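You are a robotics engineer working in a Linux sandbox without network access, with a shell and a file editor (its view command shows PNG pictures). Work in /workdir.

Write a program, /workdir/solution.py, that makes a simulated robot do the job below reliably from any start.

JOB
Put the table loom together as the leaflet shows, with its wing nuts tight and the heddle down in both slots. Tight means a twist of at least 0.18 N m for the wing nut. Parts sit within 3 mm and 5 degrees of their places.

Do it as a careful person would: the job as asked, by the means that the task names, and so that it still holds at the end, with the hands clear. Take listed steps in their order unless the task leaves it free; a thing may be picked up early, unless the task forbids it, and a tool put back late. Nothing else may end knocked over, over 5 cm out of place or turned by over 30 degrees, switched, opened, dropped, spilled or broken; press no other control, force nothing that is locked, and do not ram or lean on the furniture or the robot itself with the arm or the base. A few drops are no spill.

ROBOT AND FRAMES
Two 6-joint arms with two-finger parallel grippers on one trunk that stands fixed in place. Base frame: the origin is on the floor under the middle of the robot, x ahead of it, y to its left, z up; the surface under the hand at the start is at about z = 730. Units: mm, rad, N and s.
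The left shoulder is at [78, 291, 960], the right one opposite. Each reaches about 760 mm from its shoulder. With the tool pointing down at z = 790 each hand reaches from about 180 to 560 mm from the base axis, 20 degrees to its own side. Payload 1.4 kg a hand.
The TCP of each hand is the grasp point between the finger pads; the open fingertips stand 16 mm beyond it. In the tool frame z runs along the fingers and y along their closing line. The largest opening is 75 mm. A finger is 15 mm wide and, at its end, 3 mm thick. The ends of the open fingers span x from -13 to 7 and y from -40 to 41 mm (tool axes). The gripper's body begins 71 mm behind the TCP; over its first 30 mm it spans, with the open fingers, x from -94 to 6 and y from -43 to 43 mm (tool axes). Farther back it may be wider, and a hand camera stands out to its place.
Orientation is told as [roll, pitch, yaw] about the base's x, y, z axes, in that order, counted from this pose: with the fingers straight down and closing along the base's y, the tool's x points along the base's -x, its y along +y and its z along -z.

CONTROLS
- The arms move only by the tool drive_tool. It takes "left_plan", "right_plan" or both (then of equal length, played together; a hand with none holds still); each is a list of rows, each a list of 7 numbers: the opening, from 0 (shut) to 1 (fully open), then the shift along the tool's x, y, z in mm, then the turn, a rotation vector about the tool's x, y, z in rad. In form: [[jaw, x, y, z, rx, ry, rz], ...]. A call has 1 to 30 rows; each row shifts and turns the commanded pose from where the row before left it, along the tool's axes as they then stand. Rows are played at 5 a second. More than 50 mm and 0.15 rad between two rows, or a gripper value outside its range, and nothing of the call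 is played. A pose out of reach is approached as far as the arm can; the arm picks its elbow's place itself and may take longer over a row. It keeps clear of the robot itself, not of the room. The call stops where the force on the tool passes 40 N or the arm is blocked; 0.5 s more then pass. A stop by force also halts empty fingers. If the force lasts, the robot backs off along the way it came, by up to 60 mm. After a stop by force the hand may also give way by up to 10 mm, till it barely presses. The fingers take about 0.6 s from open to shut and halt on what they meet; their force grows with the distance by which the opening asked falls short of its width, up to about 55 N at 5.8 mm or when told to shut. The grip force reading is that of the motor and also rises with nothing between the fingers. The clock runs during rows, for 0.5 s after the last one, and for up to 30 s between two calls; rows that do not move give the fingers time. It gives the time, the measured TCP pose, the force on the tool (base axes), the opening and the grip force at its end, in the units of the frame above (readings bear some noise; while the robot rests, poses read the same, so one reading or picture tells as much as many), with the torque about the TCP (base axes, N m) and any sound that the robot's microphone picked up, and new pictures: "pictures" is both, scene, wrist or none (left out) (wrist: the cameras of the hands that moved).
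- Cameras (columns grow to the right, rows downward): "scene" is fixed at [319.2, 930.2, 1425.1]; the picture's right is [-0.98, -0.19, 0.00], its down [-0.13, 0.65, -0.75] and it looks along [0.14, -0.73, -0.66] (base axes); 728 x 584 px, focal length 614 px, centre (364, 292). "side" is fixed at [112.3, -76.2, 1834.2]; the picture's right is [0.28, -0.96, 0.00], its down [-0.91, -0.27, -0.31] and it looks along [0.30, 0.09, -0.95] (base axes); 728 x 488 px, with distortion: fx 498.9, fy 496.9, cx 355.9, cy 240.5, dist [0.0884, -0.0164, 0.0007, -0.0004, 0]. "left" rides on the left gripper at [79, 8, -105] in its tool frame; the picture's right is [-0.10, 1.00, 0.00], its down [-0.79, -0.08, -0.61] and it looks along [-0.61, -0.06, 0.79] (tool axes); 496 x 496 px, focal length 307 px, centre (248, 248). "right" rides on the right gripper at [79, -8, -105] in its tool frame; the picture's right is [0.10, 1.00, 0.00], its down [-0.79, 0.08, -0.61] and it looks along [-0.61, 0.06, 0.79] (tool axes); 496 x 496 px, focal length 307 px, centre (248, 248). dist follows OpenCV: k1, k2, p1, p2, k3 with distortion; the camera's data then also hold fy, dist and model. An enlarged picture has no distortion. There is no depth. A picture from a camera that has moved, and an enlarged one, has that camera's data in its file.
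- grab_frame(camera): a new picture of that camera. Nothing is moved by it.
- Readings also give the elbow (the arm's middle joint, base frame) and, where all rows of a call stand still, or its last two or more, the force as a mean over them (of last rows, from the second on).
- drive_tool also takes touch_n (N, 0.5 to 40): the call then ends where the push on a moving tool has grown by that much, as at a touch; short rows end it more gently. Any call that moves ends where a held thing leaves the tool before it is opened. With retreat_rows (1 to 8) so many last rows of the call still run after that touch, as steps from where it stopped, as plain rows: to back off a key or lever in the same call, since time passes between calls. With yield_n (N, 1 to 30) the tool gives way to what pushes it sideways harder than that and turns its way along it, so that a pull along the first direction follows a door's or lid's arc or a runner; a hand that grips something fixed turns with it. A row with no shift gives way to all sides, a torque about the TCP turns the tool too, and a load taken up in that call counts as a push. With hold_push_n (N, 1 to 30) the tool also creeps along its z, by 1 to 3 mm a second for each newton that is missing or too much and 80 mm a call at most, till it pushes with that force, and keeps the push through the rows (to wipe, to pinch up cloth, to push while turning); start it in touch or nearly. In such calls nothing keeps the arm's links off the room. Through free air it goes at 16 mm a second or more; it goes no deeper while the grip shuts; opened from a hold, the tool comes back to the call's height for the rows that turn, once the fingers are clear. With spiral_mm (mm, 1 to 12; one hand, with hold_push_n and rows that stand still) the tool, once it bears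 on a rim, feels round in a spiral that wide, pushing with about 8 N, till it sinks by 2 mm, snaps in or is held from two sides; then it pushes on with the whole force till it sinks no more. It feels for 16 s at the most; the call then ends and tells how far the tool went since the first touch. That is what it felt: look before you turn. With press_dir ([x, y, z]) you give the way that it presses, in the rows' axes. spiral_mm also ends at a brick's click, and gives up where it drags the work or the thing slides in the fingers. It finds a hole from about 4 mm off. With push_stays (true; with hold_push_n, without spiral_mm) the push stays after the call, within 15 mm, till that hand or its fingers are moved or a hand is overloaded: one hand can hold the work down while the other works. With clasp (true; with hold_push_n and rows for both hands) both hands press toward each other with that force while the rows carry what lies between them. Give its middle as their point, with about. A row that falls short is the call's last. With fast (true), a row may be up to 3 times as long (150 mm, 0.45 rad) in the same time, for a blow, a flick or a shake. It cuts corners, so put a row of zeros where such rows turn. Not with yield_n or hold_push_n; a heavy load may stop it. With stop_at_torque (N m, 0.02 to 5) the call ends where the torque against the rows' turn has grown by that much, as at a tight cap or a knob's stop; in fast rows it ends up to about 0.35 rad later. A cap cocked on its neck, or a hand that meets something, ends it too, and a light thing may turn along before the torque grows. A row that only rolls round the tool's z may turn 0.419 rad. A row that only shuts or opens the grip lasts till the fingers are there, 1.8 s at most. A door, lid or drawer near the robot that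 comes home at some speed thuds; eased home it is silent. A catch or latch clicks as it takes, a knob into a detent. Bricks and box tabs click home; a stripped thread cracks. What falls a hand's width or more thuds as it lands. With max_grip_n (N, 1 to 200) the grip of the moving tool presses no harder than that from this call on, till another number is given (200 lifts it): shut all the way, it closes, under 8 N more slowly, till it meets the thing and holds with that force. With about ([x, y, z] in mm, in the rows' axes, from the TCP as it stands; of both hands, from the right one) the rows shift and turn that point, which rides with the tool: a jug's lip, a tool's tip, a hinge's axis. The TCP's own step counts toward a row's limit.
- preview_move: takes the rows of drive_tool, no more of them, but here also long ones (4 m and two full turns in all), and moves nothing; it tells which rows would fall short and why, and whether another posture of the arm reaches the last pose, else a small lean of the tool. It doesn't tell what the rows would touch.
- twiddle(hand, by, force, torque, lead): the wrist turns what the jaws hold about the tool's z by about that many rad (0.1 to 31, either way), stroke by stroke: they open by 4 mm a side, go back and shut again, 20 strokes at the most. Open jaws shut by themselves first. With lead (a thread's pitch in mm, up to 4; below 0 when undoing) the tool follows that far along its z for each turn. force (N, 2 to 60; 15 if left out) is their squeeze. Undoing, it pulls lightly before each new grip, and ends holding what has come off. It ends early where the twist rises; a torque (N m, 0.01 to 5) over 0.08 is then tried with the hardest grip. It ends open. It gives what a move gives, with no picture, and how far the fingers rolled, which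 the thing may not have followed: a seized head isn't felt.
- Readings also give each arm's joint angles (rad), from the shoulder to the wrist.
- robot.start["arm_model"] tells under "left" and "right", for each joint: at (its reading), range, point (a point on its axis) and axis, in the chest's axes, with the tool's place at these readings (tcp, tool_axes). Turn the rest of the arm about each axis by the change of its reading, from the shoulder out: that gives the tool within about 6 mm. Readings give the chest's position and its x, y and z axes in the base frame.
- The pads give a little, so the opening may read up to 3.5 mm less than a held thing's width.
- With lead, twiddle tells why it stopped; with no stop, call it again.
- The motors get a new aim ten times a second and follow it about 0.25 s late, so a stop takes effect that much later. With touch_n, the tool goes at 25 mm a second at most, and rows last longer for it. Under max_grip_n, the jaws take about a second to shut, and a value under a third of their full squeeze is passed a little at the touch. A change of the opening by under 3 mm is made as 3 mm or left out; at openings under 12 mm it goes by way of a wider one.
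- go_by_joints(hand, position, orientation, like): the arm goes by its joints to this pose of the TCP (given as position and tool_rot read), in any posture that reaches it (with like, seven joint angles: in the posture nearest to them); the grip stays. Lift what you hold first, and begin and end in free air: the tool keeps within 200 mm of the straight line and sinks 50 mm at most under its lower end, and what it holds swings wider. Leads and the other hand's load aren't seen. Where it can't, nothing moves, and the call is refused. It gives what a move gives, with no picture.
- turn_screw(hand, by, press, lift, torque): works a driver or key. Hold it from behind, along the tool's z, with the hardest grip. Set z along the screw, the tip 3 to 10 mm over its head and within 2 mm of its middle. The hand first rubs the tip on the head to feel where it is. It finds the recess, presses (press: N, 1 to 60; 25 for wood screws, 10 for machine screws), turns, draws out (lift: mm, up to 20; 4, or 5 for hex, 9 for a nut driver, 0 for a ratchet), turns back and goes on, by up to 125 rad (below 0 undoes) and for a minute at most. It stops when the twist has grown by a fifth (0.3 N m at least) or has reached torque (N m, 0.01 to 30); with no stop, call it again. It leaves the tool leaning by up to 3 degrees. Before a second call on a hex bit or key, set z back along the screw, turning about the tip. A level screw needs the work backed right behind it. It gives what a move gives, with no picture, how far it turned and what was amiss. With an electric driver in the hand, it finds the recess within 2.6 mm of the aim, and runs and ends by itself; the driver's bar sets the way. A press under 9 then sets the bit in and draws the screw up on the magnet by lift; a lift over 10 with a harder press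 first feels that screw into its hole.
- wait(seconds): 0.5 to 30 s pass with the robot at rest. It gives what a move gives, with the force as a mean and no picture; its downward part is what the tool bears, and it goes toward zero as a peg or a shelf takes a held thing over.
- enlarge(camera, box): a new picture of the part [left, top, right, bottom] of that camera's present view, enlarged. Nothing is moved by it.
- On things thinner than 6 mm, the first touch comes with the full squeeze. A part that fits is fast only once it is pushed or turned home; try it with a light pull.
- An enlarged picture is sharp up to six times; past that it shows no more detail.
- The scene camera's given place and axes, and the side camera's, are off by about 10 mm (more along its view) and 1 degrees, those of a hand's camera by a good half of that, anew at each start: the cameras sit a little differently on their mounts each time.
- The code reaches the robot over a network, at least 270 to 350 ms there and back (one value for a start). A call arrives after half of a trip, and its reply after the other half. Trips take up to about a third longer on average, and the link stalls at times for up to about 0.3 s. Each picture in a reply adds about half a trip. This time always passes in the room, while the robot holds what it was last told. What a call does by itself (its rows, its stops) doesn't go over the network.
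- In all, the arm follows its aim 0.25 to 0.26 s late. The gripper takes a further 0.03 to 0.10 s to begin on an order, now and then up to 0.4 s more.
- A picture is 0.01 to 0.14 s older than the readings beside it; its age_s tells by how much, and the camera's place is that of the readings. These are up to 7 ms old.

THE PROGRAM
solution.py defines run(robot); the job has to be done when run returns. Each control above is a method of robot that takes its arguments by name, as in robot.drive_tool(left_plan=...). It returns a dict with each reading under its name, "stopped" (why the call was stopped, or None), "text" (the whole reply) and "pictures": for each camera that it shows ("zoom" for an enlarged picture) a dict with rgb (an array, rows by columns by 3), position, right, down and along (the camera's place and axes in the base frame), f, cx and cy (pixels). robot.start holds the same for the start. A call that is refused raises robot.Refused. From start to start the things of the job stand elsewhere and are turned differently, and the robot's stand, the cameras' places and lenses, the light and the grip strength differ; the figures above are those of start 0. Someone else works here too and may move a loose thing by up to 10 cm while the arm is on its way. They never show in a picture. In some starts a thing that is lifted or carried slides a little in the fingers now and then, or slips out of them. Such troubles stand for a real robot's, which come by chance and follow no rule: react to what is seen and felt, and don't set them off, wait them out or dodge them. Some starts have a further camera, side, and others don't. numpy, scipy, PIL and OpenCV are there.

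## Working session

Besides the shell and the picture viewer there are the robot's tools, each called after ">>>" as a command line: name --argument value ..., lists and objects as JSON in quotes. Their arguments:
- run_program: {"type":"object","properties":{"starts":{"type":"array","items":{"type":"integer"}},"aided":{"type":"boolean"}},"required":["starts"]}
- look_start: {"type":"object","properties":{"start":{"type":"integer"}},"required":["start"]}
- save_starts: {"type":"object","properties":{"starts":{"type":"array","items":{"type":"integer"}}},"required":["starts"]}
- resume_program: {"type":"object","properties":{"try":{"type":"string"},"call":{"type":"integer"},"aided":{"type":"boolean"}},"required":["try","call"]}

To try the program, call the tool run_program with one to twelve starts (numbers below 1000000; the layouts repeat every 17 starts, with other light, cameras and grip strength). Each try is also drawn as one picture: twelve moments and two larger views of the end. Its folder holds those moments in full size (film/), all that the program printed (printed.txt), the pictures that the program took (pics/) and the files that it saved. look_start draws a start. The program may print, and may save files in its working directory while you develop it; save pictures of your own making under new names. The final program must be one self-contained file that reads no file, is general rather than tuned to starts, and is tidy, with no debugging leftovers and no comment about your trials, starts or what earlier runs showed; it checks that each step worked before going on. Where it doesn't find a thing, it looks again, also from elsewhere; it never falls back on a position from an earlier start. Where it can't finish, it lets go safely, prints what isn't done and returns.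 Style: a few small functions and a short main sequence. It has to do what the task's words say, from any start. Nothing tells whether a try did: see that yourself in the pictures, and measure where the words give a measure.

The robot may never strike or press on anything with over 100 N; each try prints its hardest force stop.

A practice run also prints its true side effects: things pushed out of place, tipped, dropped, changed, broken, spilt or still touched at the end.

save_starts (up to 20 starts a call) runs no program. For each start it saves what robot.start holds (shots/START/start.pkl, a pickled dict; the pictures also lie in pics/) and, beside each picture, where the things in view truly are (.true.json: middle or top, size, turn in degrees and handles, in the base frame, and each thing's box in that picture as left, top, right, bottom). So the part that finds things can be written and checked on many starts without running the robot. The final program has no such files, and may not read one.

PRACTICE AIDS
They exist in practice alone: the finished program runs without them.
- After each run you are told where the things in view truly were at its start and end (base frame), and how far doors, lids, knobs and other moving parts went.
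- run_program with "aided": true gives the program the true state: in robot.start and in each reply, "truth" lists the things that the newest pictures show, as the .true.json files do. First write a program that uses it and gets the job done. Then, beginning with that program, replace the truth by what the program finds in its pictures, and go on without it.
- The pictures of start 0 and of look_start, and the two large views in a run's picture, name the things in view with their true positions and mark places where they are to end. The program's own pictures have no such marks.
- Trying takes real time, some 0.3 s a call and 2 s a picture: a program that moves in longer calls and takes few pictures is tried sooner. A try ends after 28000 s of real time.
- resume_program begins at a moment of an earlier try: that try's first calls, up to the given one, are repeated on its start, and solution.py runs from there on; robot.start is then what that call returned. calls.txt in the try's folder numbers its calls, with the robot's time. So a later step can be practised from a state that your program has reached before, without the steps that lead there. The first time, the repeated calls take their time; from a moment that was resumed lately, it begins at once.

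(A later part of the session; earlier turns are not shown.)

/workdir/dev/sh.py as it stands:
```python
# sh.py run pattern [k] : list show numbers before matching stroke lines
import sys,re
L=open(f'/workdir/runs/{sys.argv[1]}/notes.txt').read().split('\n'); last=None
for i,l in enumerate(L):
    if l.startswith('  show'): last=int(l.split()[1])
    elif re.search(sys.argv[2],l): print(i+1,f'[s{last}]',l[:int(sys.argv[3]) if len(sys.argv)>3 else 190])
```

View /workdir/runs/040_start1713/film.png

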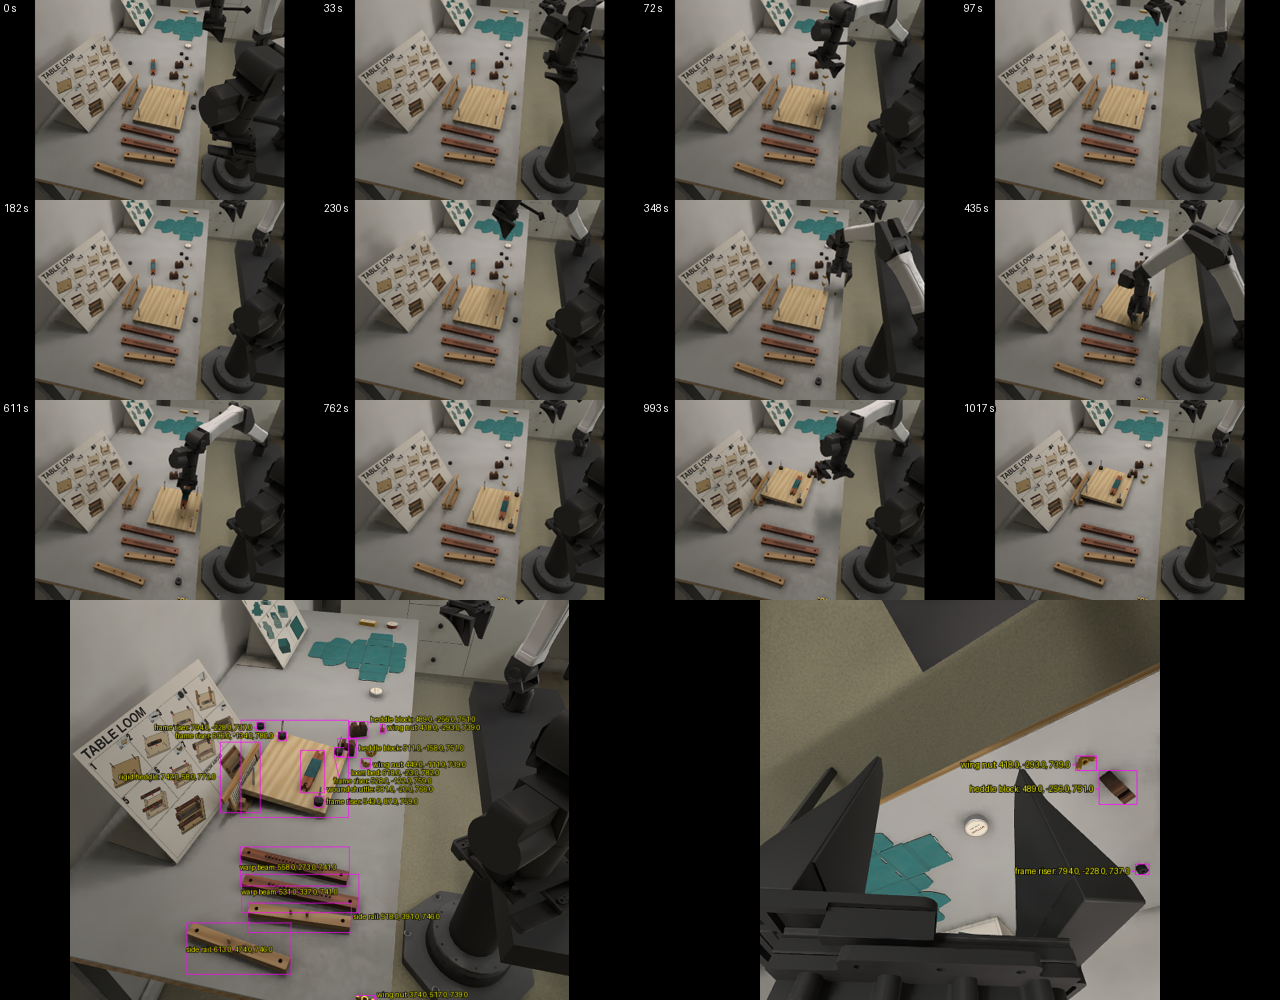

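```bash
cd /workdir; grep -v TEXT tmp/l1714.txt | cut -c1-120 | uniq -c -w 60 | head -70; grep TEXT tmp/l1714.txt | grep -v "stops so far" | head
```

```text
      1 PLAN shuttle right [ 581. -226.] [423.  27. 750.] 0.22 -1.13 call 51 t 1469.62
      1 PLAN riser right [ 313. -312.] [376. -77. 750.] 0.0 -1.49 call 84 t 1525.62
      1 HALT stopped in row 9 (right hand): the force on the tool changed by as much as was asked; 
      1 PLAN riser right [ 409. -361.] [546. -77. 750.] 0.0 -0.83 call 111 t 1568.78
      1 TROUBLE the riser does not go on call 204
      1 PLAN riser right [ 551. -144.] [545. -76. 750.] 0.45 -0.83 call 248 t 1870.09
      1 PLAN riser right [ 367. -374.] [380. 133. 750.] 0.68 -0.82 call 276 t 1916.1
      1 PLAN riser left [ 449. -158.] [546. 134. 750.] 0.9 -0.59 call 299 t 1951.96
      1 HALT stopped in row 9 (left hand): the force on the tool changed by as much as was asked; 
      1 HALT stopped in row 8 (left hand): the force on the tool changed by as much as was asked; 
      1 HALT stopped in row 7 (left hand): the force on the tool changed by as much as was asked; 
      1 PLAN rail left [494. 330.] [464. 132. 764.] 0.0 -1.48 call 333 t 2008.72
      1 PLAN rail left [478. 387.] [463. -77. 764.] 1.2 -0.26 call 353 t 2043.63
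      1 PLAN beam left [498. 455.] [377.  26. 782.] 0.0 -1.46 call 372 t 2074.67
      1 PLAN beam left [546. 247.] [546.  25. 782.] 0.9 -0.12 call 394 t 2119.34
      1 HALT stopped in row 7 (left hand): the held thing left the tool; 
      1 TROUBLE the beam is not in the hand call 402
      1 PLAN beam left [540. 251.] [545.  29. 782.] 0.82 1.29 call 439 t 2178.49
      1 PLAN nut right [ 355. -246.] [375. -77. 804.] 0.0 -1.49 call 463 t 2240.46
      1 TIGHTEN right 0 0.0 0.3 call 488
      3 HALT stopped in row 3 (right hand): the held thing left the tool; 
      1 HALT stopped in row 10 (right hand): the held thing left the tool; 
      1 HALT stopped in row 2 (right hand): the held thing left the tool; 
      1 HALT stopped in row 3 (right hand): the held thing left the tool; 
      1 HALT stopped in row 10 (right hand): the held thing left the tool; 
      1 HALT stopped in row 11 (right hand): the held thing left the tool; 
      1 TIGHTEN right 0 0.0 0.3 call 709
      1 HALT stopped in row 11 (right hand): the held thing left the tool; 
      1 HALT stopped in row 3 (right hand): the held thing left the tool; 
      2 HALT stopped in row 10 (right hand): the held thing left the tool; 
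      1 HALT stopped in row 1 (right hand): the held thing left the tool; 
      1 HALT stopped in row 6 (right hand): the torque grew by the amount asked; 
      1 HALT stopped in row 3 (right hand): the held thing left the tool; 
      1 HALT stopped in row 9 (right hand): the held thing left the tool; 
      1 HALT stopped in row 3 (right hand): the held thing left the tool; 
      1 HALT stopped in row 10 (right hand): the held thing left the tool; 
      1 HALT stopped in row 3 (right hand): the held thing left the tool; 
      1 HALT stopped in row 10 (right hand): the held thing left the tool; 
      1 TIGHTEN right 0 0.0 0.23 call 968
      1 HALT stopped in row 11 (right hand): the held thing left the tool; 
      1 HALT stopped in row 3 (right hand): the held thing left the tool; 
      1 HALT stopped in row 10 (right hand): the held thing left the tool; 
      1 HALT stopped in row 3 (right hand): the held thing left the tool; 
      1 HALT stopped in row 11 (right hand): the held thing left the tool; 
      1 HALT stopped in row 3 (right hand): the held thing left the tool; 
      1 HALT stopped in row 11 (right hand): the held thing left the tool; 
      1 HALT stopped in row 3 (right hand): the held thing left the tool; 
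      1 HALT stopped in row 11 (right hand): the held thing left the tool; 
      1 HALT stopped in row 3 (right hand): the held thing left the tool; 
      1 HALT stopped in row 11 (right hand): the held thing left the tool; 
      1 HALT stopped in row 2 (right hand): the held thing left the tool; 
      1 HALT stopped in row 12 (right hand): the held thing left the tool; 
      1 HALT stopped in row 3 (right hand): the held thing left the tool; 
      1 HALT stopped in row 11 (right hand): the held thing left the tool; 
      1 HALT stopped in row 3 (right hand): the held thing left the tool; 
      1 HALT None ["right hand out of reach, approached as far as the arm can: row 2 (row 2: the arm would meet the robot's body
      1 HALT stopped in row 3 (right hand): the held thing left the tool; 
      1 HALT None ["right hand out of reach, approached as far as the arm can: row 2 (row 2: the arm would meet the robot's body
      1 HALT stopped in row 2 (right hand): the arm was blocked (arm near the robot's body); 
      3 HALT None ["right hand out of reach, approached as far as the arm can: row 1 (row 1: the arm would meet the robot's body
      1 HALT stopped in row 6 (right hand): the held thing left the tool; 
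      1 HALT stopped in row 13 (right hand): the arm was blocked (arm near the robot's body); 
      1 HALT None ["right hand out of reach, approached as far as the arm can: row 2 (row 2: the arm would meet the robot's body
      1 HALT stopped in row 4 (right hand): the arm was blocked (arm near the robot's body); 
      1 HALT stopped in row 3 (right hand): the held thing left the tool; 
      1 HALT stopped in row 13 (right hand): the arm was blocked (arm near the robot's body); 
      1 HALT None ["right hand out of reach, approached as far as the arm can: row 2 (row 2: the arm would meet the robot's body
      1 HALT stopped in row 2 (right hand): the arm was blocked (arm near the robot's body); 
      1 HALT None ["right hand out of reach, approached as far as the arm can: row 1 (row 1: the arm would meet the robot's body
      1 HALT stopped in row 3 (right hand): the held thing left the tool; 
TEXT 1073 ['heard: thud']
```

View /workdir/runs/040_start1714/film.png

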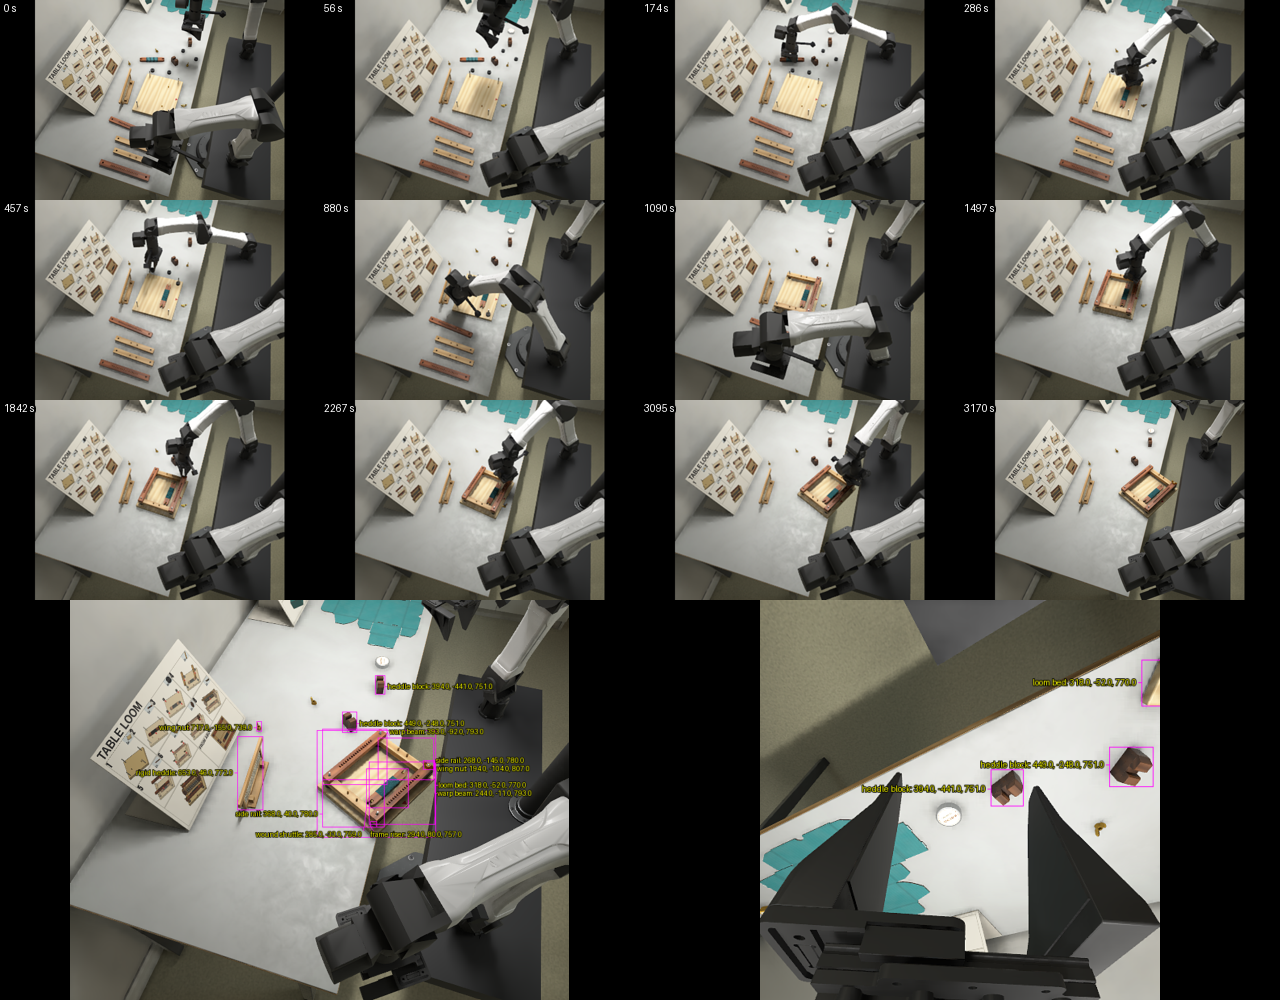

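```bash
cd /workdir; awk '/TIGHTEN/{n++} n==1' runs/040_start1714/notes.txt | grep -v -E "^TEXT|^  show" | head -120 | cut -c1-130
```

```text
TIGHTEN right 0 0.0 0.3 call 488
   bed 0.73 [-0.01 -0.6  -0.26 -0.07  0.28  0.02]
nut 0.72 5.87 44.88 ['nut[385, -80, 813] -134/0']
 turn False [ 0.24 -0.34 -0.84] T -0.04 48.6 t 2299.91 call 491
   bed 0.74 [ 0.36  0.18 -1.11 -0.12  0.16 -0.  ]
nut 0.71 5.98 45.29 ['nut[385, -80, 813] -134/0']
 turn False [-2.29 -0.17  1.62] T 0.08 19.4 t 2307.82 call 495
   bed 0.74 [-0.82  0.03  0.37 -0.1   0.25  0.03]
nut 0.62 5.96 156.49 ['nut[385, -80, 813] 158/0']
 turn False [-5.11  1.48 -1.72] T 0.13 19.0 t 2324.23 call 498
   bed 0.73 [ 0.22 -0.11  0.02 -0.16  0.28 -0.03]
nut 0.39 5.53 175.15 ['nut[385, -80, 812] -15/0']
 turn False [-2.02 -0.14 -0.82] T 0.09 19.0 t 2334.85 call 502
   bed 0.74 [-0.06  0.23 -0.14 -0.16  0.25 -0.02]
nut 0.59 5.31 -24.11 ['nut[385, -80, 812] -23/0']
 turn False [-5.3   1.87 -1.34] T 0.1 19.4 t 2349.33 call 505
   bed 0.74 [-0.03  0.03 -0.06 -0.14  0.26  0.02]
nut 0.59 4.91 -12.65 ['nut[385, -80, 812] 168/0']
 turn False [-4.67  1.67 -2.16] T 0.11 19.0 t 2363.92 call 508
   bed 0.74 [ 0.02 -0.37  0.06 -0.15  0.28 -0.02]
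nut 0.68 4.53 -13.38 ['nut[385, -80, 811] -13/0']
 turn False [-5.76  1.57 -1.78] T 0.07 19.4 t 2379.03 call 511
   bed 0.73 [-0.17 -0.2  -0.04 -0.16  0.29  0.03]
nut 0.68 4.01 -12.85 ['nut[385, -80, 811] 168/0']
 turn False [-5.61  1.63 -1.98] T 0.04 19.4 t 2396.25 call 514
   bed 0.74 [ 0.06  0.2   0.17 -0.11  0.27  0.  ]
nut 0.67 3.6 -13.32 ['nut[385, -80, 810] -12/0']
 turn False [-1.91 -0.18  0.87] T 0.05 19.4 t 2410.41 call 517
   bed 0.74 [ 0.18  0.16  0.12 -0.15  0.26 -0.04]
nut 0.49 3.2 -22.47 ['nut[385, -80, 810] 158/0']
 turn False [-5.03  1.36 -0.92] T 0.05 19.0 t 2426.14 call 520
   bed 0.74 [-0.13 -0.2   0.4  -0.14  0.29  0.  ]
nut 0.64 2.55 -15.93 ['nut[385, -80, 809] -15/0']
 turn False [-5.53  1.65 -1.96] T 0.06 19.4 t 2441.86 call 523
   bed 0.74 [ 0.05 -0.01  0.44 -0.14  0.27  0.  ]
nut 0.65 1.97 -13.13 ['nut[385, -80, 809] 168/0']
 turn False [-5.44  1.83 -1.46] T 0.05 18.7 t 2455.64 call 526
   bed 0.74 [-0.02  0.14  0.17 -0.14  0.26 -0.  ]
nut 0.65 1.42 -17.78 ['nut[385, -80, 808] -17/0']
 turn False [-5.31  1.48 -3.38] T 0.12 19.0 t 2466.89 call 529
   bed 0.74 [-0.17 -0.06  0.16 -0.09  0.27 -0.02]
nut 0.68 0.75 -14.09 ['nut[385, -80, 808] 167/0']
 turn False [-4.87  1.27 -2.19] T 0.05 19.0 t 2480.04 call 532
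   bed 0.74 [ 0.38  0.16  0.06 -0.16  0.23  0.01]
nut 0.69 0.39 -16.86 ['nut[385, -80, 807] -16/0']
 turn False [-8.73  3.25 -2.33] T 0.2 21.4 t 2492.9 call 535
   bed 0.73 [-0.17  0.1   0.28 -0.11  0.26 -0.02]
nut 0.65 -0.05 17.76 ['nut[385, -80, 807] -162/0']
 turn True [-7.95  2.84 -3.16] T 0.22 21.1 t 2498.9 call 539
   bed 0.74 [-0.27 -0.24  0.09 -0.13  0.28 -0.03]
nut 0.68 -0.03 11.31 ['nut[385, -80, 807] -168/0']
  step 0.15 0.34 31.6 [-0.74 -1.85 -3.45] [-3.8, -2.9, 0.5]
  step 0.0 0.42 31.3 [-1.21 -2.56 -3.26] [-7.5, -6.0, 1.0]
  step -0.15 0.24 20.7 [-5.3  -4.73 -3.5 ] [-2.8, -1.6, 0.2]
HALT stopped in row 3 (right hand): the held thing left the tool; the commanded pose is now the measured one []
  step -0.3 0.05 0.0 [0. 0. 0.] [-1.5, -0.9, 0.8]
  step -0.45 0.02 0.0 [-2.19 -8.09 -2.51] [-2.1, 0.2, 1.8]
 turn False [-2.19 -8.09 -2.51] T 0.02 0.0 t 2514.43 call 549
   bed 0.69 [5.73 2.87 0.51 0.1  0.22 1.77]
nut 0.67 -0.24 11.39 ['nut[391, -88, 807] -168/0']
 turn True [-7.04  2.56 -1.76] T 0.22 20.4 t 2520.86 call 553
   bed 0.73 [-0.69 -0.1   0.13  0.01  0.25  0.01]
nut 0.64 -0.01 177.91 ['nut[391, -87, 807] 179/0']
  step 0.15 0.45 31.3 [-1.52 -0.59 -2.97] [1.5, -0.1, -0.4]
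  step 0.0 0.21 30.9 [-1.95 -1.14 -2.72] [-3.6, -1.6, -0.3]
  step -0.15 0.04 20.4 [-5.65 -1.91 -2.89] [-2.8, -3.4, 0.4]
HALT stopped in row 3 (right hand): the held thing left the tool; the commanded pose is now the measured one []
  step -0.3 -0.02 0.0 [0. 0. 0.] [-2.2, 0.2, 0.6]
  step -0.45 0.05 0.0 [-12.83  -9.48  -3.25] [1.6, 1.2, 2.7]
 turn False [-12.83  -9.48  -3.25] T 0.05 0.0 t 2536.49 call 563
   bed 0.74 [ 2.17 -3.28 -0.41 -0.27  0.19 -0.86]
nut 0.64 0.01 -162.98 ['nut[386, -88, 807] -162/0']
 turn True [-7.7   2.84 -3.11] T 0.19 20.7 t 2543.05 call 567
   bed 0.75 [-0.19  0.45  0.07 -0.17  0.26 -0.06]
nut 0.63 -0.14 -174.42 ['nut[386, -88, 807] -174/0']
  step 0.15 0.37 31.3 [-1.14 -1.41 -1.73] [-1.0, -1.2, 0.1]
  step 0.0 0.21 30.9 [-1.37 -1.74 -1.79] [-3.6, -1.9, -0.5]
  step -0.15 0.12 20.4 [-5.07 -3.31 -1.79] [-1.7, -2.3, -0.1]
HALT stopped in row 3 (right hand): the held thing left the tool; the commanded pose is now the measured one []
  step -0.3 0.04 0.0 [0. 0. 0.] [-3.2, -0.9, 0.9]
  step -0.45 0.03 0.0 [-4.26 -6.69 -2.26] [-2.7, -1.4, 0.9]
 turn False [-4.26 -6.69 -2.26] T 0.03 0.0 t 2556.6 call 577
   bed 0.74 [ 4.05 -2.13 -0.58 -0.36  0.24  0.36]
nut 0.67 -0.1 -155.16 ['nut[386, -92, 807] -155/0']
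 turn True [-8.18  3.21  0.97] T 0.2 21.8 t 2564.98 call 581
   bed 0.75 [-0.77 -0.32 -0.49 -0.29  0.36 -0.17]
nut 0.68 0.07 11.04 ['nut[385, -92, 807] -168/0']
  step 0.15 0.36 31.6 [-1.37 -0.38 -1.86] [-3.3, -2.9, -0.1]
  step 0.0 0.29 31.3 [-1.64 -1.59 -1.83] [-2.9, -2.1, -0.3]
  step -0.15 0.08 30.3 [-1.72 -0.16 -1.74] [-3.4, -1.7, 1.3]
  step -0.3 0.01 19.7 [-5.43 -2.8  -2.4 ] [-2.5, -2.2, -1.2]
  step -0.45 0.11 2.4 [-7.49 -9.64 -3.05] [-3.7, -1.6, 0.1]
 turn False [-7.49 -9.64 -3.05] T 0.11 2.4 t 2582.32 call 591
   bed 0.75 [ 2.5  -1.39 -0.31 -0.25  0.2  -0.09]
nut 0.65 -0.06 59.64 ['nut[383, -94, 807] -120/0']
HALT stopped in row 10 (right hand): the held thing left the tool; the commanded pose is now the measured one []
 turn True [0. 0. 0.] T 0.05 19.7 t 2589.03 call 595
   bed 0.76 [-0.17  0.2  -0.33 -0.23  0.23 -0.04]
nut 0.65 -0.06 -148.06 ['nut[383, -94, 807] -148/0']
  step 0.15 0.18 31.6 [-0.37  0.48 -0.97] [-3.9, -3.3, 0.6]
  step 0.0 0.26 31.6 [-0.89  0.55 -0.96] [-2.6, -2.2, -0.7]
  step -0.15 0.39 31.6 [-0.81  0.13 -1.  ] [-0.7, -1.6, 0.5]
  step -0.3 0.38 31.3 [-1.29 -0.11 -1.19] [-3.6, -3.2, -0.9]
  step -0.45 0.19 30.9 [-1.61 -0.74 -1.1 ] [-3.8, -1.6, -0.1]
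 turn False [-1.61 -0.74 -1.1 ] T 0.19 30.9 t 2605.3 call 605
   bed 0.76 [-0.2  -0.24 -0.32 -0.34  0.26 -0.03]
nut 0.66 -0.1 5.6 ['nut[383, -94, 807] -173/0']
 turn True [ 0.67  0.52 -2.36] T 0.61 20.7 t 2612.43 call 609
   bed 0.76 [ 0.23  0.1  -0.47 -0.29  0.28 -0.04]
nut 0.71 0.08 167.98 ['nut[383, -94, 807] 169/0']
  step 0.15 0.37 31.3 [-1.9  -1.13 -1.06] [-2.1, -1.3, -0.5]
  step 0.0 0.18 30.9 [-2.37 -1.18 -1.05] [-2.9, -2.6, -0.7]
  step -0.15 0.07 20.7 [-5.59 -1.46 -1.77] [0.9, 0.6, 0.7]
  step -0.3 -0.28 16.0 [-7.28 -4.13 -1.92] [0.5, -0.9, 1.5]
HALT stopped in row 2 (right hand): the held thing left the tool; the commanded pose is now the measured one []
  step -0.45 0.01 0.0 [0. 0. 0.] [0.1, -0.7, 1.0]
 turn False [0. 0. 0.] T 0.01 0.0 t 2630.72 call 619
   bed 0.74 [ 1.22 -4.77 -0.88 -0.58  0.31 -1.6 ]
nut 0.65 0.07 179.12 ['nut[376, -93, 807] 180/0']
 turn True [ 5.99 -2.44 -1.09] T 0.11 19.0 t 2636.62 call 623
```

```bash
cd /workdir; for s in 1709 1711 1716; do echo == $s; awk '/TIGHTEN/{f=1} /PLAN/{f=0} f' runs/040_start$s/notes.txt | grep -E "^(TIGHTEN|  step)|^ turn True" | cut -c1-100; done | head -120
```

```text
== 1709
TIGHTEN right 0 0.0 0.3 call 417
 turn True [-3.54  1.25 -6.11] T 0.4 20.0 t 2351.34 call 463
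  step 0.15 0.43 31.4 [-2.03 -1.46 -3.62] [-0.4, -2.3, 0.0]
  step 0.0 0.53 31.4 [-2.26 -0.93 -3.47] [-3.4, -4.2, -1.3]
 turn True [-2.26 -0.93 -3.47] T 0.53 31.4 t 2364.75 call 470
TIGHTEN left 0 0.0 0.3 call 502
 turn True [-3.67  7.11 -2.44] T 0.2 20.9 t 2552.4 call 545
  step 0.15 0.33 31.4 [-1.84  0.17 -3.76] [-5.6, -0.3, -0.4]
  step 0.0 0.42 31.4 [-2.41  0.69 -3.87] [-3.7, -1.4, -0.1]
  step -0.15 0.53 31.4 [-3.    0.65 -3.87] [-5.7, -0.4, -0.6]
 turn True [-3.    0.65 -3.87] T 0.53 31.4 t 2562.78 call 553
TIGHTEN left 0 0.0 0.3 call 577
 turn True [0. 0. 0.] T 0.05 19.5 t 2723.07 call 621
  step 0.15 0.42 31.4 [-0.61 -0.39  0.76] [-2.2, 0.6, -0.6]
  step 0.0 0.53 31.4 [-0.46 -0.27  0.77] [-2.6, 0.0, -0.6]
 turn True [-0.46 -0.27  0.77] T 0.53 31.4 t 2731.82 call 628
TIGHTEN left 0.2 0.2 0.18 call 652
 turn True [0. 0. 0.] T -0.01 19.0 t 2842.48 call 686
  step 0.15 0.05 31.2 [-1.91 -0.14 -2.17] [7.2, -3.1, 0.5]
  step 0.0 0.11 31.2 [-2.04  0.21 -1.89] [-2.4, 0.2, -0.7]
  step -0.15 0.08 31.2 [-2.02  0.3  -1.18] [-3.2, 1.7, 1.1]
  step -0.3 0.11 31.2 [-2.35  0.45 -1.33] [-5.2, 2.3, -0.5]
  step -0.45 0.14 31.2 [-2.32  0.65 -1.26] [-12.9, 4.9, -0.4]
 turn True [0. 0. 0.] T 0.0 18.9 t 2869.81 call 699
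  step 0.15 0.1 31.6 [ 0.06  0.17 -0.07] [4.6, -3.4, 0.3]
  step 0.0 0.09 31.6 [0.38 0.14 0.07] [6.0, -3.5, 0.7]
  step -0.15 0.03 31.6 [0.97 0.85 0.68] [-12.4, 5.7, -1.2]
  step -0.3 0.06 31.6 [0.45 0.03 0.7 ] [-7.2, 4.0, -0.7]
  step -0.45 0.06 31.5 [0.44 0.2  0.7 ] [-6.6, 2.3, -0.1]
 turn True [0. 0. 0.] T 0.06 19.0 t 2918.91 call 718
  step 0.15 0.11 31.5 [-0.92  1.   -1.16] [3.2, -1.1, -0.3]
  step 0.0 0.12 31.5 [-1.26  0.69 -1.55] [5.7, -2.6, 0.9]
  step -0.15 0.08 31.5 [-1.13  0.89 -0.84] [-8.7, 4.0, -0.8]
  step -0.3 0.11 31.5 [-0.91  0.89 -0.63] [-7.5, 3.1, -0.2]
  step -0.45 0.09 31.5 [-0.98  0.95 -0.86] [-5.6, 1.8, 0.4]
 turn True [0. 0. 0.] T -0.01 19.7 t 2951.09 call 731
  step 0.15 0.26 31.2 [-0.96  0.05 -3.24] [3.8, -3.8, 1.4]
  step 0.0 0.38 31.2 [-1.03  0.17 -2.94] [0.8, -1.5, 3.2]
  step -0.15 0.41 31.2 [-1.03  0.21 -2.92] [-6.3, 1.9, 0.7]
  step -0.3 0.46 31.4 [-1.3   0.39 -2.99] [-7.5, 3.6, 0.1]
  step -0.45 0.51 31.1 [-1.62 -0.84 -3.07] [-6.4, 1.4, -0.2]
 turn True [-1.62 -0.84 -3.07] T 0.51 31.1 t 2968.85 call 741
  step 0.15 0.98 35.3 [2.26 2.92 1.49] [3.4, -2.8, 0.1]
 turn True [2.26 2.92 1.49] T 0.98 35.3 t 2987.85 call 747
== 1711
TIGHTEN right 0 0.0 0.3 call 562
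 turn True [-3.35  2.21 -1.43] T 0.34 20.6 t 2585.42 call 605
  step 0.15 0.34 31.4 [-0.7   0.01 -2.33] [-3.0, -2.3, 1.0]
  step 0.0 0.47 31.4 [-0.9   0.06 -2.27] [-3.1, -2.9, 0.0]
  step -0.15 0.5 31.4 [-1.23  0.13 -2.09] [-2.6, -0.5, 0.6]
  step -0.3 0.55 31.2 [-1.09  0.73 -1.82] [-2.6, -1.2, 0.6]
 turn True [-1.09  0.73 -1.82] T 0.55 31.2 t 2600.03 call 614
TIGHTEN right 0.24 0.0 0.18 call 640
 turn True [0. 0. 0.] T 0.01 18.6 t 2766.61 call 683
  step 0.15 0.38 31.7 [ 0.99  0.02 -1.13] [-3.5, -1.2, -0.7]
  step 0.0 0.42 31.7 [ 0.47 -0.32 -1.55] [-0.4, -0.8, -0.7]
  step -0.15 0.59 31.7 [ 0.54 -0.49 -1.25] [-2.1, -1.0, 0.1]
 turn True [ 0.54 -0.49 -1.25] T 0.59 31.7 t 2779.25 call 691
TIGHTEN left 0 0.0 0.3 call 735
 turn True [ 0.81  5.18 -1.02] T 0.07 19.4 t 2955.89 call 779
  step 0.15 0.06 31.4 [-1.43  1.32 -2.49] [-3.4, 3.0, -0.3]
  step 0.0 0.05 31.4 [-1.15  2.07 -2.61] [-2.8, 1.9, 0.6]
  step -0.15 0.07 31.4 [-0.83  2.61 -2.54] [-5.7, 5.0, 1.3]
  step -0.3 0.05 31.4 [-1.24  2.92 -2.71] [-3.6, 2.9, 1.4]
  step -0.45 0.07 31.4 [-0.83  3.41 -2.7 ] [0.7, -0.3, 2.6]
 turn True [-0.41  4.08 -0.28] T 0.06 19.4 t 2979.17 call 792
  step 0.15 0.04 31.4 [ 0.22  1.48 -1.6 ] [-3.5, 3.0, -0.2]
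  step 0.0 0.1 31.4 [ 0.01  1.83 -1.61] [0.1, -0.1, -0.5]
  step -0.15 0.11 31.4 [ 0.41  2.07 -1.56] [-4.8, 2.7, -0.4]
  step -0.3 0.04 31.4 [-0.19  1.77 -1.91] [1.4, -1.7, 1.2]
  step -0.45 0.08 31.4 [ 0.72  2.46 -1.9 ] [0.0, 0.3, 2.6]
 turn True [ 0.41  7.15 -1.42] T 0.22 21.1 t 3003.19 call 805
  step 0.15 0.38 31.4 [ 0.1   0.97 -1.13] [-4.2, 2.2, -0.5]
  step 0.0 0.5 31.4 [-0.27  1.35 -1.18] [-2.1, 0.8, 0.9]
  step -0.15 0.6 31.4 [-0.22  1.63 -1.08] [-7.2, 3.4, 0.0]
 turn True [-0.22  1.63 -1.08] T 0.6 31.4 t 3015.25 call 813
TIGHTEN left 0.2 0.1 0.17 call 838
 turn True [0. 0. 0.] T 0.04 18.9 t 3123.18 call 868
  step 0.15 0.02 31.5 [ 1.33 -1.84 -1.02] [0.5, -0.5, -0.9]
  step 0.0 0.07 31.5 [ 1.23 -1.86 -0.5 ] [-11.0, 4.1, 0.8]
  step -0.15 0.08 31.5 [ 0.83 -1.86 -0.51] [-4.2, 1.8, -0.2]
  step -0.3 0.03 31.5 [ 0.1  -1.86 -0.52] [-0.2, -0.3, 1.6]
  step -0.45 0.08 31.5 [-0.02 -1.72 -0.61] [-5.5, 1.5, 0.2]
 turn True [0. 0. 0.] T 0.02 19.0 t 3174.75 call 891
  step 0.15 0.09 31.4 [-1.68  0.45 -1.58] [6.1, -2.7, 1.0]
  step 0.0 0.05 31.4 [-1.69  0.71 -1.59] [6.1, -2.7, 0.4]
  step -0.15 0.07 31.4 [-2.    1.02 -0.97] [-6.3, 2.9, -0.2]
  step -0.3 0.1 31.4 [-0.94  2.61 -1.39] [7.0, -3.0, 1.6]
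  step -0.45 0.06 31.4 [-1.1   1.62 -0.87] [-6.2, 2.2, -0.4]
 turn True [0. 0. 0.] T 0.02 19.0 t 3202.12 call 904
  step 0.15 0.06 31.4 [-2.18  0.86 -0.57] [3.2, -1.3, -0.6]
  step 0.0 0.07 31.4 [-2.26  1.01 -0.46] [-1.1, 0.6, -2.3]
  step -0.15 0.06 31.4 [-2.35  1.11  0.14] [-8.1, 2.5, -0.8]
  step -0.3 0.09 31.4 [-1.77  1.58  0.03] [0.7, -1.4, -0.3]
  step -0.45 0.1 31.4 [-1.61  1.68  0.12] [-2.2, 1.3, 0.4]
 turn True [0. 0. 0.] T 0.02 19.5 t 3225.96 call 917
  step 0.15 0.43 31.5 [ 0.92 -3.35 -0.38] [-6.0, 1.3, 0.6]
  step 0.0 0.52 31.5 [-0.12 -3.89 -0.76] [-4.4, 1.1, -1.2]
  step -0.15 0.59 31.5 [-0.36 -3.72 -0.38] [-7.2, 2.6, -0.8]
 turn True [-0.36 -3.72 -0.38] T 0.59 31.5 t 3241.08 call 925
== 1716
TIGHTEN right 0.1 0.28 0.28 call 310
 turn True [0. 0. 0.] T 0.34 18.6 t 2197.67 call 369
  step 0.15 0.27 31.1 [-0.93 -1.81 -2.7 ] [3.3, 2.9, 0.3]
  step 0.0 0.37 31.1 [-1.14 -1.77 -2.5 ] [2.4, 0.6, -0.5]
  step -0.15 0.47 31.1 [-1.48 -1.89 -2.19] [3.6, 2.1, 0.6]
  step -0.3 0.45 30.9 [-1.9  -1.85 -1.88] [3.1, 2.5, 0.2]
  step -0.45 0.22 30.4 [-2.98 -3.05 -1.59] [4.7, 4.9, 0.0]
 turn True [0. 0. 0.] T 0.06 16.6 t 2229.44 call 382
  step 0.15 0.57 31.0 [-1.44 -0.39 -2.01] [2.8, 2.5, -1.1]
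 turn True [-1.44 -0.39 -2.01] T 0.57 31.0 t 2242.44 call 388
TIGHTEN right 0.12 0.0 0.22 call 414
 turn True [-0.55 -1.12 -2.85] T 0.06 19.2 t 2473.23 call 472
  step 0.15 0.09 31.4 [-1.68  1.19 -2.75] [3.3, 2.1, 0.5]
  step 0.0 0.09 31.4 [-1.71  1.35 -2.75] [4.6, 2.6, 0.2]
  step -0.15 0.11 31.4 [-1.9   1.94 -2.64] [1.0, -0.1, -1.2]
  step -0.3 0.09 31.4 [-1.61  1.82 -2.92] [4.7, 3.0, 0.1]
  step -0.45 0.08 31.4 [-1.17  1.51 -2.46] [3.0, 0.1, -0.7]
 turn True [-8.53  3.19 -4.66] T 0.07 19.3 t 2500.85 call 486
```

```bash
cd /workdir; python dev/sh.py 040_start1711 "^(PLAN riser left|stroke riser|at grasp|home|gripped|TROUBLE the riser|down)" 150 | awk '/PLAN riser left/{n++} n>=1' | head -52 | sed 's/stroke riser//'
```

```text
118 [s25] PLAN riser left [ 344. -229.] [545.  88. 750.] 0.9 -0.58 call 157 t 1651.29
123 [s27] at grasp [ 2.7  -0.81 -0.71] [0.39 0.04 0.07] F [0.1, 0.4, 2.5]
126 [s28] at grasp [ 0.81 -2.52 -0.83] [ 0.22 -2.61 -0.3 ] F [-3.4, 5.6, 4.9]
129 [s29] at grasp [-1.83  1.13 -0.71] [-1.3  -1.4  -0.79] F [-3.6, 4.2, 4.7]
130 [s29] gripped 22.6 24.0
138 [s31]  0 [ 6.59  2.93  0.14 -0.34 -2.08  0.46] [0.14 0.14] F [-0.5, 0.4, 4.2] err [-0.6 -0.4 -0.9  2. ]
142 [s32]  1 [-0.02 -0.16 -3.25 -0.03 -1.28 -0.26] [-3.25 -3.25] F [0.4, -0.7, 1.9] err [ 0.3 -0.1 -0.2  2. ]
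146 [s33]  2 [-0.04 -0.12 -1.47 -0.19 -1.65  0.41] [-1.47 -1.47] F [-0.2, -0.6, 2.4] err [-0.6 -0.1 -0.5  2. ]
150 [s34]  3 [-0.15 -0.19 -4.64 -0.05 -0.91 -0.25] [-4.64 -4.64] F [0.6, -0.3, 3.0] err [ 0.4 -0.   0.4  2. ]
154 [s35]  4 [ 0.35  0.01 -5.5  -0.04 -0.35 -0.35] [-5.5 -5.5] F [0.6, -0.2, 1.6] err [ 0.3  0.4 -0.5  1. ]
158 [s36]  5 [ 1.51 -0.35 -6.35 -0.09 -0.04 -0.11] [-6.35 -6.35] F [0.0, -0.5, 1.5] err [-0.6  0.4 -0.4  1. ]
162 [s37]  6 [10.11 -0.38  0.2   0.09 -1.29  0.07] [0.2 0.2] F [-1.8, 1.4, 3.2] err [ 0.8 -0.2 -0.8  2. ]
166 [s38]  7 [ 1.11 -0.28 -4.75 -0.37 -0.24  0.39] [-4.75 -4.75] F [1.3, -0.7, 1.3] err [0.7 0.8 0.3 1. ]
170 [s39]  8 [ 5.95 -0.25  0.   -0.23 -1.35  0.38] [0. 0.] F [0.1, 0.6, 2.7] err [ 0.7  0.5 -1.   2. ]
174 [s40]  9 [ 6.85 -0.82  0.05 -0.06 -1.14 -0.45] [0.05 0.05] F [-0.2, 0.5, 2.9] err [ 0.8 -0.  -0.9  2. ]
178 [s41]  10 [ 0.09 -0.78 -0.37 -0.18 -0.98 -0.56] [-0.37 -0.37] F [-0.7, -0.4, 2.3] err [ 0.7  0.  -0.4  2. ]
182 [s42]  11 [ 1.5  -0.61 -0.66 -0.12 -0.64 -0.15] [-0.66 -0.66] F [1.0, -0.2, 1.9] err [ 1.2  0.7 -0.7  1. ]
186 [s43]  12 [ 0.14 -0.31 -3.04 -0.15 -0.25 -0.06] [-3.04 -3.04] F [-1.0, -0.4, 0.9] err [ 1.1 -0.3 -0.   1. ]
190 [s44]  13 [ 1.1  -0.14 -2.11 -0.37 -0.33  0.74] [-2.11 -2.11] F [0.4, 0.4, 1.1] err [ 0.9 -0.2 -0.1  1. ]
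194 [s45]  14 [ 6.28 -0.49  0.   -0.1  -0.86  0.4 ] [0. 0.] F [0.2, 1.4, 1.4] err [ 0.3  0.3 -1.   1. ]
198 [s46]  15 [-0.16 -0.49 -0.29  0.07 -0.48 -0.17] [-0.29 -0.29] F [0.6, -0.9, 1.8] err [ 1.   0.1 -0.3  1. ]
202 [s47]  16 [ 0.21 -0.7  -1.3   0.02 -0.39 -0.32] [-1.3 -1.3] F [0.6, -0.4, 1.5] err [ 0.7  0.8 -0.3  1. ]
206 [s48]  17 [ 3.95 -0.15  0.    0.23 -0.99 -0.76] [0. 0.] F [-1.6, 0.2, 1.6] err [0.6 0.3 0.  1. ]
207 [s48] TROUBLE the riser does not go on call 234 bed[453, -14, 770] 87/0; riser[375, 95, 757] 135/0; riser[362, -114, 757] 114/0; riser[547, 84, 816] 129/1; 
209 [s48] down [ 4.37 -1.03  2.63 -0.16 -0.44 -0.04] F [-1.4, 4.9, 2.5]
228 [s49] PLAN riser left [ 348. -235.] [545.  85. 750.] 0.9 -0.46 call 277 t 1868.58
233 [s51] at grasp [ 2.17 -2.2  -1.47] [ 2.31 -0.72 -1.09] F [-0.4, 2.0, 1.6]
236 [s52] at grasp [ 0.87  0.04 -1.33] [ 0.35 -1.89 -1.29] F [-0.1, -0.1, 0.9]
237 [s52] gripped 22.6 24.0
245 [s54]  0 [ 0.93  0.77 -2.93 -0.78 -0.72  0.18] [-2.93 -2.93] F [-1.1, -1.0, 1.5] err [1.5 0.2 0.1 2. ]
249 [s55]  1 [ 5.37 -0.48 -0.31 -0.75 -1.1  -0.15] [-0.31 -0.31] F [-0.6, -0.7, 3.2] err [ 1.8 -0.4 -1.3  2. ]
253 [s56]  2 [ 0.13  0.82 -0.63 -0.95 -1.17  0.37] [-0.63 -0.63] F [0.7, -0.3, 3.5] err [ 1.2  1.  -0.6  1. ]
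257 [s57]  3 [-0.22  0.49 -3.46 -0.43 -0.78 -0.25] [-3.46 -3.46] F [-0.1, -0.8, 2.4] err [ 0.8  0.1 -0.5  1. ]
261 [s58]  4 [-0.23  0.54 -5.28  0.07 -0.09 -0.4 ] [-5.28 -5.28] F [-0.5, 0.3, 1.4] err [ 0.8  0.1 -0.3  1. ]
265 [s59]  5 [ 4.69 -3.44 -0.21 -0.84 -0.87  0.2 ] [-0.21 -0.21] F [-0.2, -1.1, 3.1] err [ 1.8 -0.7 -1.2  2. ]
269 [s60]  6 [ 0.38  0.78 -3.14 -0.34 -0.71 -0.08] [-3.14 -3.14] F [-0.7, 0.2, 1.7] err [ 1.2  0.7 -0.1  1. ]
273 [s61]  7 [ 4.38  0.46 -0.36 -0.91 -0.73  0.56] [-0.36 -0.36] F [0.3, -0.8, 3.2] err [ 1.4 -0.2 -0.4  2. ]
277 [s62]  8 [-0.4   0.59 -0.96 -0.99 -1.17  0.33] [-0.96 -0.96] F [0.5, -0.4, 1.7] err [0.8 1.4 0.  1. ]
281 [s63]  9 [ 1.12  0.21 -0.51 -0.34 -0.56 -0.23] [-0.51 -0.51] F [-0.2, -1.1, 3.3] err [ 1.   0.8 -0.5  1. ]
285 [s64]  10 [ 1.32  0.67 -0.69 -0.53 -0.55 -0.6 ] [-0.69 -0.69] F [-0.3, 0.0, 2.4] err [ 1.5 -0.2 -0.7  1. ]
289 [s65]  11 [ 0.26 -0.16 -5.54 -0.4  -0.19 -0.08] [-5.54 -5.54] F [0.0, -0.2, 2.0] err [ 1.4  0.4 -0.5  1. ]
293 [s66]  12 [ 0.64  0.58 -3.86 -0.12 -0.2  -0.26] [-3.86 -3.86] F [0.2, 0.0, 2.0] err [ 1.2  0.3 -0.9  1. ]
297 [s67]  13 [ 0.34  0.09 -3.56 -0.59  0.19  0.6 ] [-3.56 -3.56] F [1.0, 0.0, 1.7] err [ 1.7  0.4 -0.6  1. ]
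301 [s68]  14 [ 4.54 -4.12 -0.26 -0.72 -0.55  0.3 ] [-0.26 -0.26] F [-0.4, -1.0, 3.9] err [ 1.2 -0.9 -1.3  1. ]
305 [s69]  15 [-1.15  2.66  0.05 -0.75 -0.81  0.21] [0.05 0.05] F [-0.2, -0.9, 1.4] err [1.5 0.8 0.  1. ]
309 [s70]  16 [ 0.65 -0.13 -0.75 -0.44 -0.9  -0.3 ] [-0.75 -0.75] F [2.8, -1.0, 1.7] err [1.5 1.2 0.2 1. ]
313 [s71]  17 [ 2.03 -0.26 -0.59 -0.22 -0.44 -0.96] [-0.59 -0.59] F [0.4, -1.7, 3.9] err [ 0.9 -0.3 -0.6  1. ]
314 [s71] TROUBLE the riser does not go on call 351 bed[453, -14, 770] 87/0; riser[375, 95, 757] 135/0; riser[362, -114, 757] 114/0; riser[545, 86, 816] -172/1;
316 [s71] down [ 3.9  -2.59  2.28  0.11 -0.57 -0.3 ] F [-1.5, 1.6, 2.2]
335 [s72] PLAN riser left [ 347. -240.] [545.  85. 750.] 0.9 -0.41 call 395 t 2068.56
340 [s74] at grasp [ 3.04 -0.18 -0.75] [ 1.91  0.21 -0.13] F [-1.2, 2.5, 3.0]
343 [s75] at grasp [ 1.12  0.24 -1.18] [ 2.53  0.49 -1.34] F [-1.7, 1.3, 2.6]
```

```bash
cd /workdir; python dev/sh.py 040_start1714 "^(PLAN riser|stroke riser|at grasp|home|gripped|TROUBLE the riser|down|HALT)" 150 | awk '/PLAN riser/{n++} n==2 || n==3' | head -52 | sed 's/stroke riser//'
```

```text
89 [s17] PLAN riser right [ 409. -361.] [546. -77. 750.] 0.0 -0.83 call 111 t 1568.78
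94 [s19] at grasp [-0.65 -0.35 -0.44] [-0.71 -0.68  0.89] F [-0.7, 0.7, 1.0]
95 [s19] gripped 22.8 24.0
103 [s21]  0 [  8.84 -31.46 -18.2   -7.02  -1.62   0.47] [-18.2 -18.2] F [5.7, 2.0, 0.5] err [ 0.6  0.4 -0.3  7. ]
107 [s22]  1 [ 3.6  -8.04  0.5  -2.07 -0.79 -0.91] [0.5 0.5] F [6.7, 2.0, 7.4] err [-0.5  0.2 -0.5  2. ]
111 [s23]  2 [  6.02 -11.29   0.2   -2.76  -0.39   0.15] [0.2 0.2] F [5.0, 0.6, 8.2] err [-0.   0.1 -0.8  3. ]
115 [s24]  3 [ 4.34 -5.85  0.12 -1.67 -0.54 -0.3 ] [0.12 0.12] F [4.2, 1.0, 9.4] err [ 0.3  0.4 -0.9  1. ]
119 [s25]  4 [ 4.28 -8.74  0.28 -2.12 -0.55 -0.2 ] [0.28 0.28] F [4.8, 0.1, 9.9] err [ 0.2 -0.5 -0.7  2. ]
123 [s26]  5 [  3.55 -15.36   0.78  -3.    -1.68  -0.35] [0.78 0.78] F [7.7, 0.9, 11.9] err [-0.7  0.  -0.2  3. ]
127 [s27]  6 [  5.26 -15.06   0.09  -3.25  -0.65   0.45] [0.09 0.09] F [1.9, -1.1, 10.2] err [ 0.2  0.3 -0.9  3. ]
131 [s28]  7 [  7.54 -28.68 -31.9   -7.11  -1.82   0.76] [-31.9 -31.9] F [-5.4, -2.6, 1.3] err [0.3 0.2 0.  7. ]
135 [s29]  8 [  7.38 -12.29  -0.14  -2.97  -0.13  -0.23] [-0.14 -0.14] F [5.7, -0.6, 12.5] err [ 0.4  0.1 -1.1  3. ]
139 [s30]  9 [ 8.23 -9.63 -0.05 -2.2  -0.63 -0.1 ] [-0.05 -0.05] F [6.1, 0.2, 12.9] err [ 0.2 -0.4 -1.1  2. ]
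143 [s31]  10 [  3.21 -11.34   0.34  -2.23  -1.28  -0.58] [0.34 0.34] F [1.0, -1.9, 11.8] err [-0.9 -0.1 -0.7  2. ]
147 [s32]  11 [  6.12 -15.14   0.03  -2.99  -0.99   0.  ] [0.03 0.03] F [6.5, 0.3, 14.9] err [ 1.   0.2 -1.   3. ]
151 [s33]  12 [ 12.97 -31.39 -42.02  -7.61  -3.39   0.11] [-42.02 -42.02] F [1.4, -1.4, 1.2] err [ 0.6 -0.5 -1.1  8. ]
155 [s34]  13 [  7.56 -36.76 -43.31  -8.25  -3.8    0.89] [-43.31 -43.31] F [2.9, -0.2, 3.3] err [ 0.1 -0.8  0.6  9. ]
159 [s35]  14 [ 13.06 -28.9  -43.9   -7.09  -3.01  -0.04] [-43.9 -43.9] F [6.3, 0.8, 4.4] err [ 0.7 -0.  -1.   8. ]
163 [s36]  15 [ 12.77 -31.91 -43.49  -7.41  -3.2    0.38] [-43.49 -43.49] F [3.1, -0.3, 6.6] err [ 1.4 -0.  -0.6  8. ]
167 [s37]  16 [ 12.25 -30.81 -43.23  -6.98  -3.73  -0.85] [-43.23 -43.23] F [5.2, 1.2, 6.9] err [-0.2 -1.  -0.3  8. ]
171 [s38]  17 [ 12.95 -28.6  -54.5   -6.36  -3.65  -0.55] [-54.5 -54.5] F [-7.2, -3.5, 3.4] err [ 0.5  0.2 -0.6  7. ]
172 [s38] TROUBLE the riser does not go on call 204 bed[470, 25, 770] -90/0; riser[561, -145, 737] -157/0; riser[527, -92, 762] 86/7; riser[385, -79, 757] -39/0
174 [s38] down [-18.81  -8.83   2.4   -1.62   1.98   0.18] F [-0.5, -0.2, 1.3]
195 [s39] PLAN riser right [ 551. -144.] [545. -76. 750.] 0.45 -0.83 call 248 t 1870.09
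200 [s41] at grasp [ 0.92  0.   -0.26] [ 0.47 -0.29  0.21] F [-1.6, -0.6, 2.3]
201 [s41] gripped 22.4 24.0
209 [s43]  0 [ 0.74  2.25  0.8   0.38 -0.55  0.43] [0.8 0.8] F [3.7, 1.6, 6.1] err [ 0.7 -0.2  0.8  1. ]
213 [s44]  1 [-1.66  1.32  0.66  0.15 -0.54 -0.02] [0.66 0.66] F [6.4, 3.3, 7.0] err [ 0.5 -0.1  0.7  1. ]
217 [s45]  2 [-0.22  0.44 -5.56  0.16 -0.87 -0.02] [-5.56 -5.56] F [0.5, 0.8, 1.5] err [ 0.7 -0.5  0.4  1. ]
218 [s45] home 0 [ 0.39 -0.02 -0.42  0.07 -0.38 -0.1 ] F [-0.2, 0.0, 2.5] False
```

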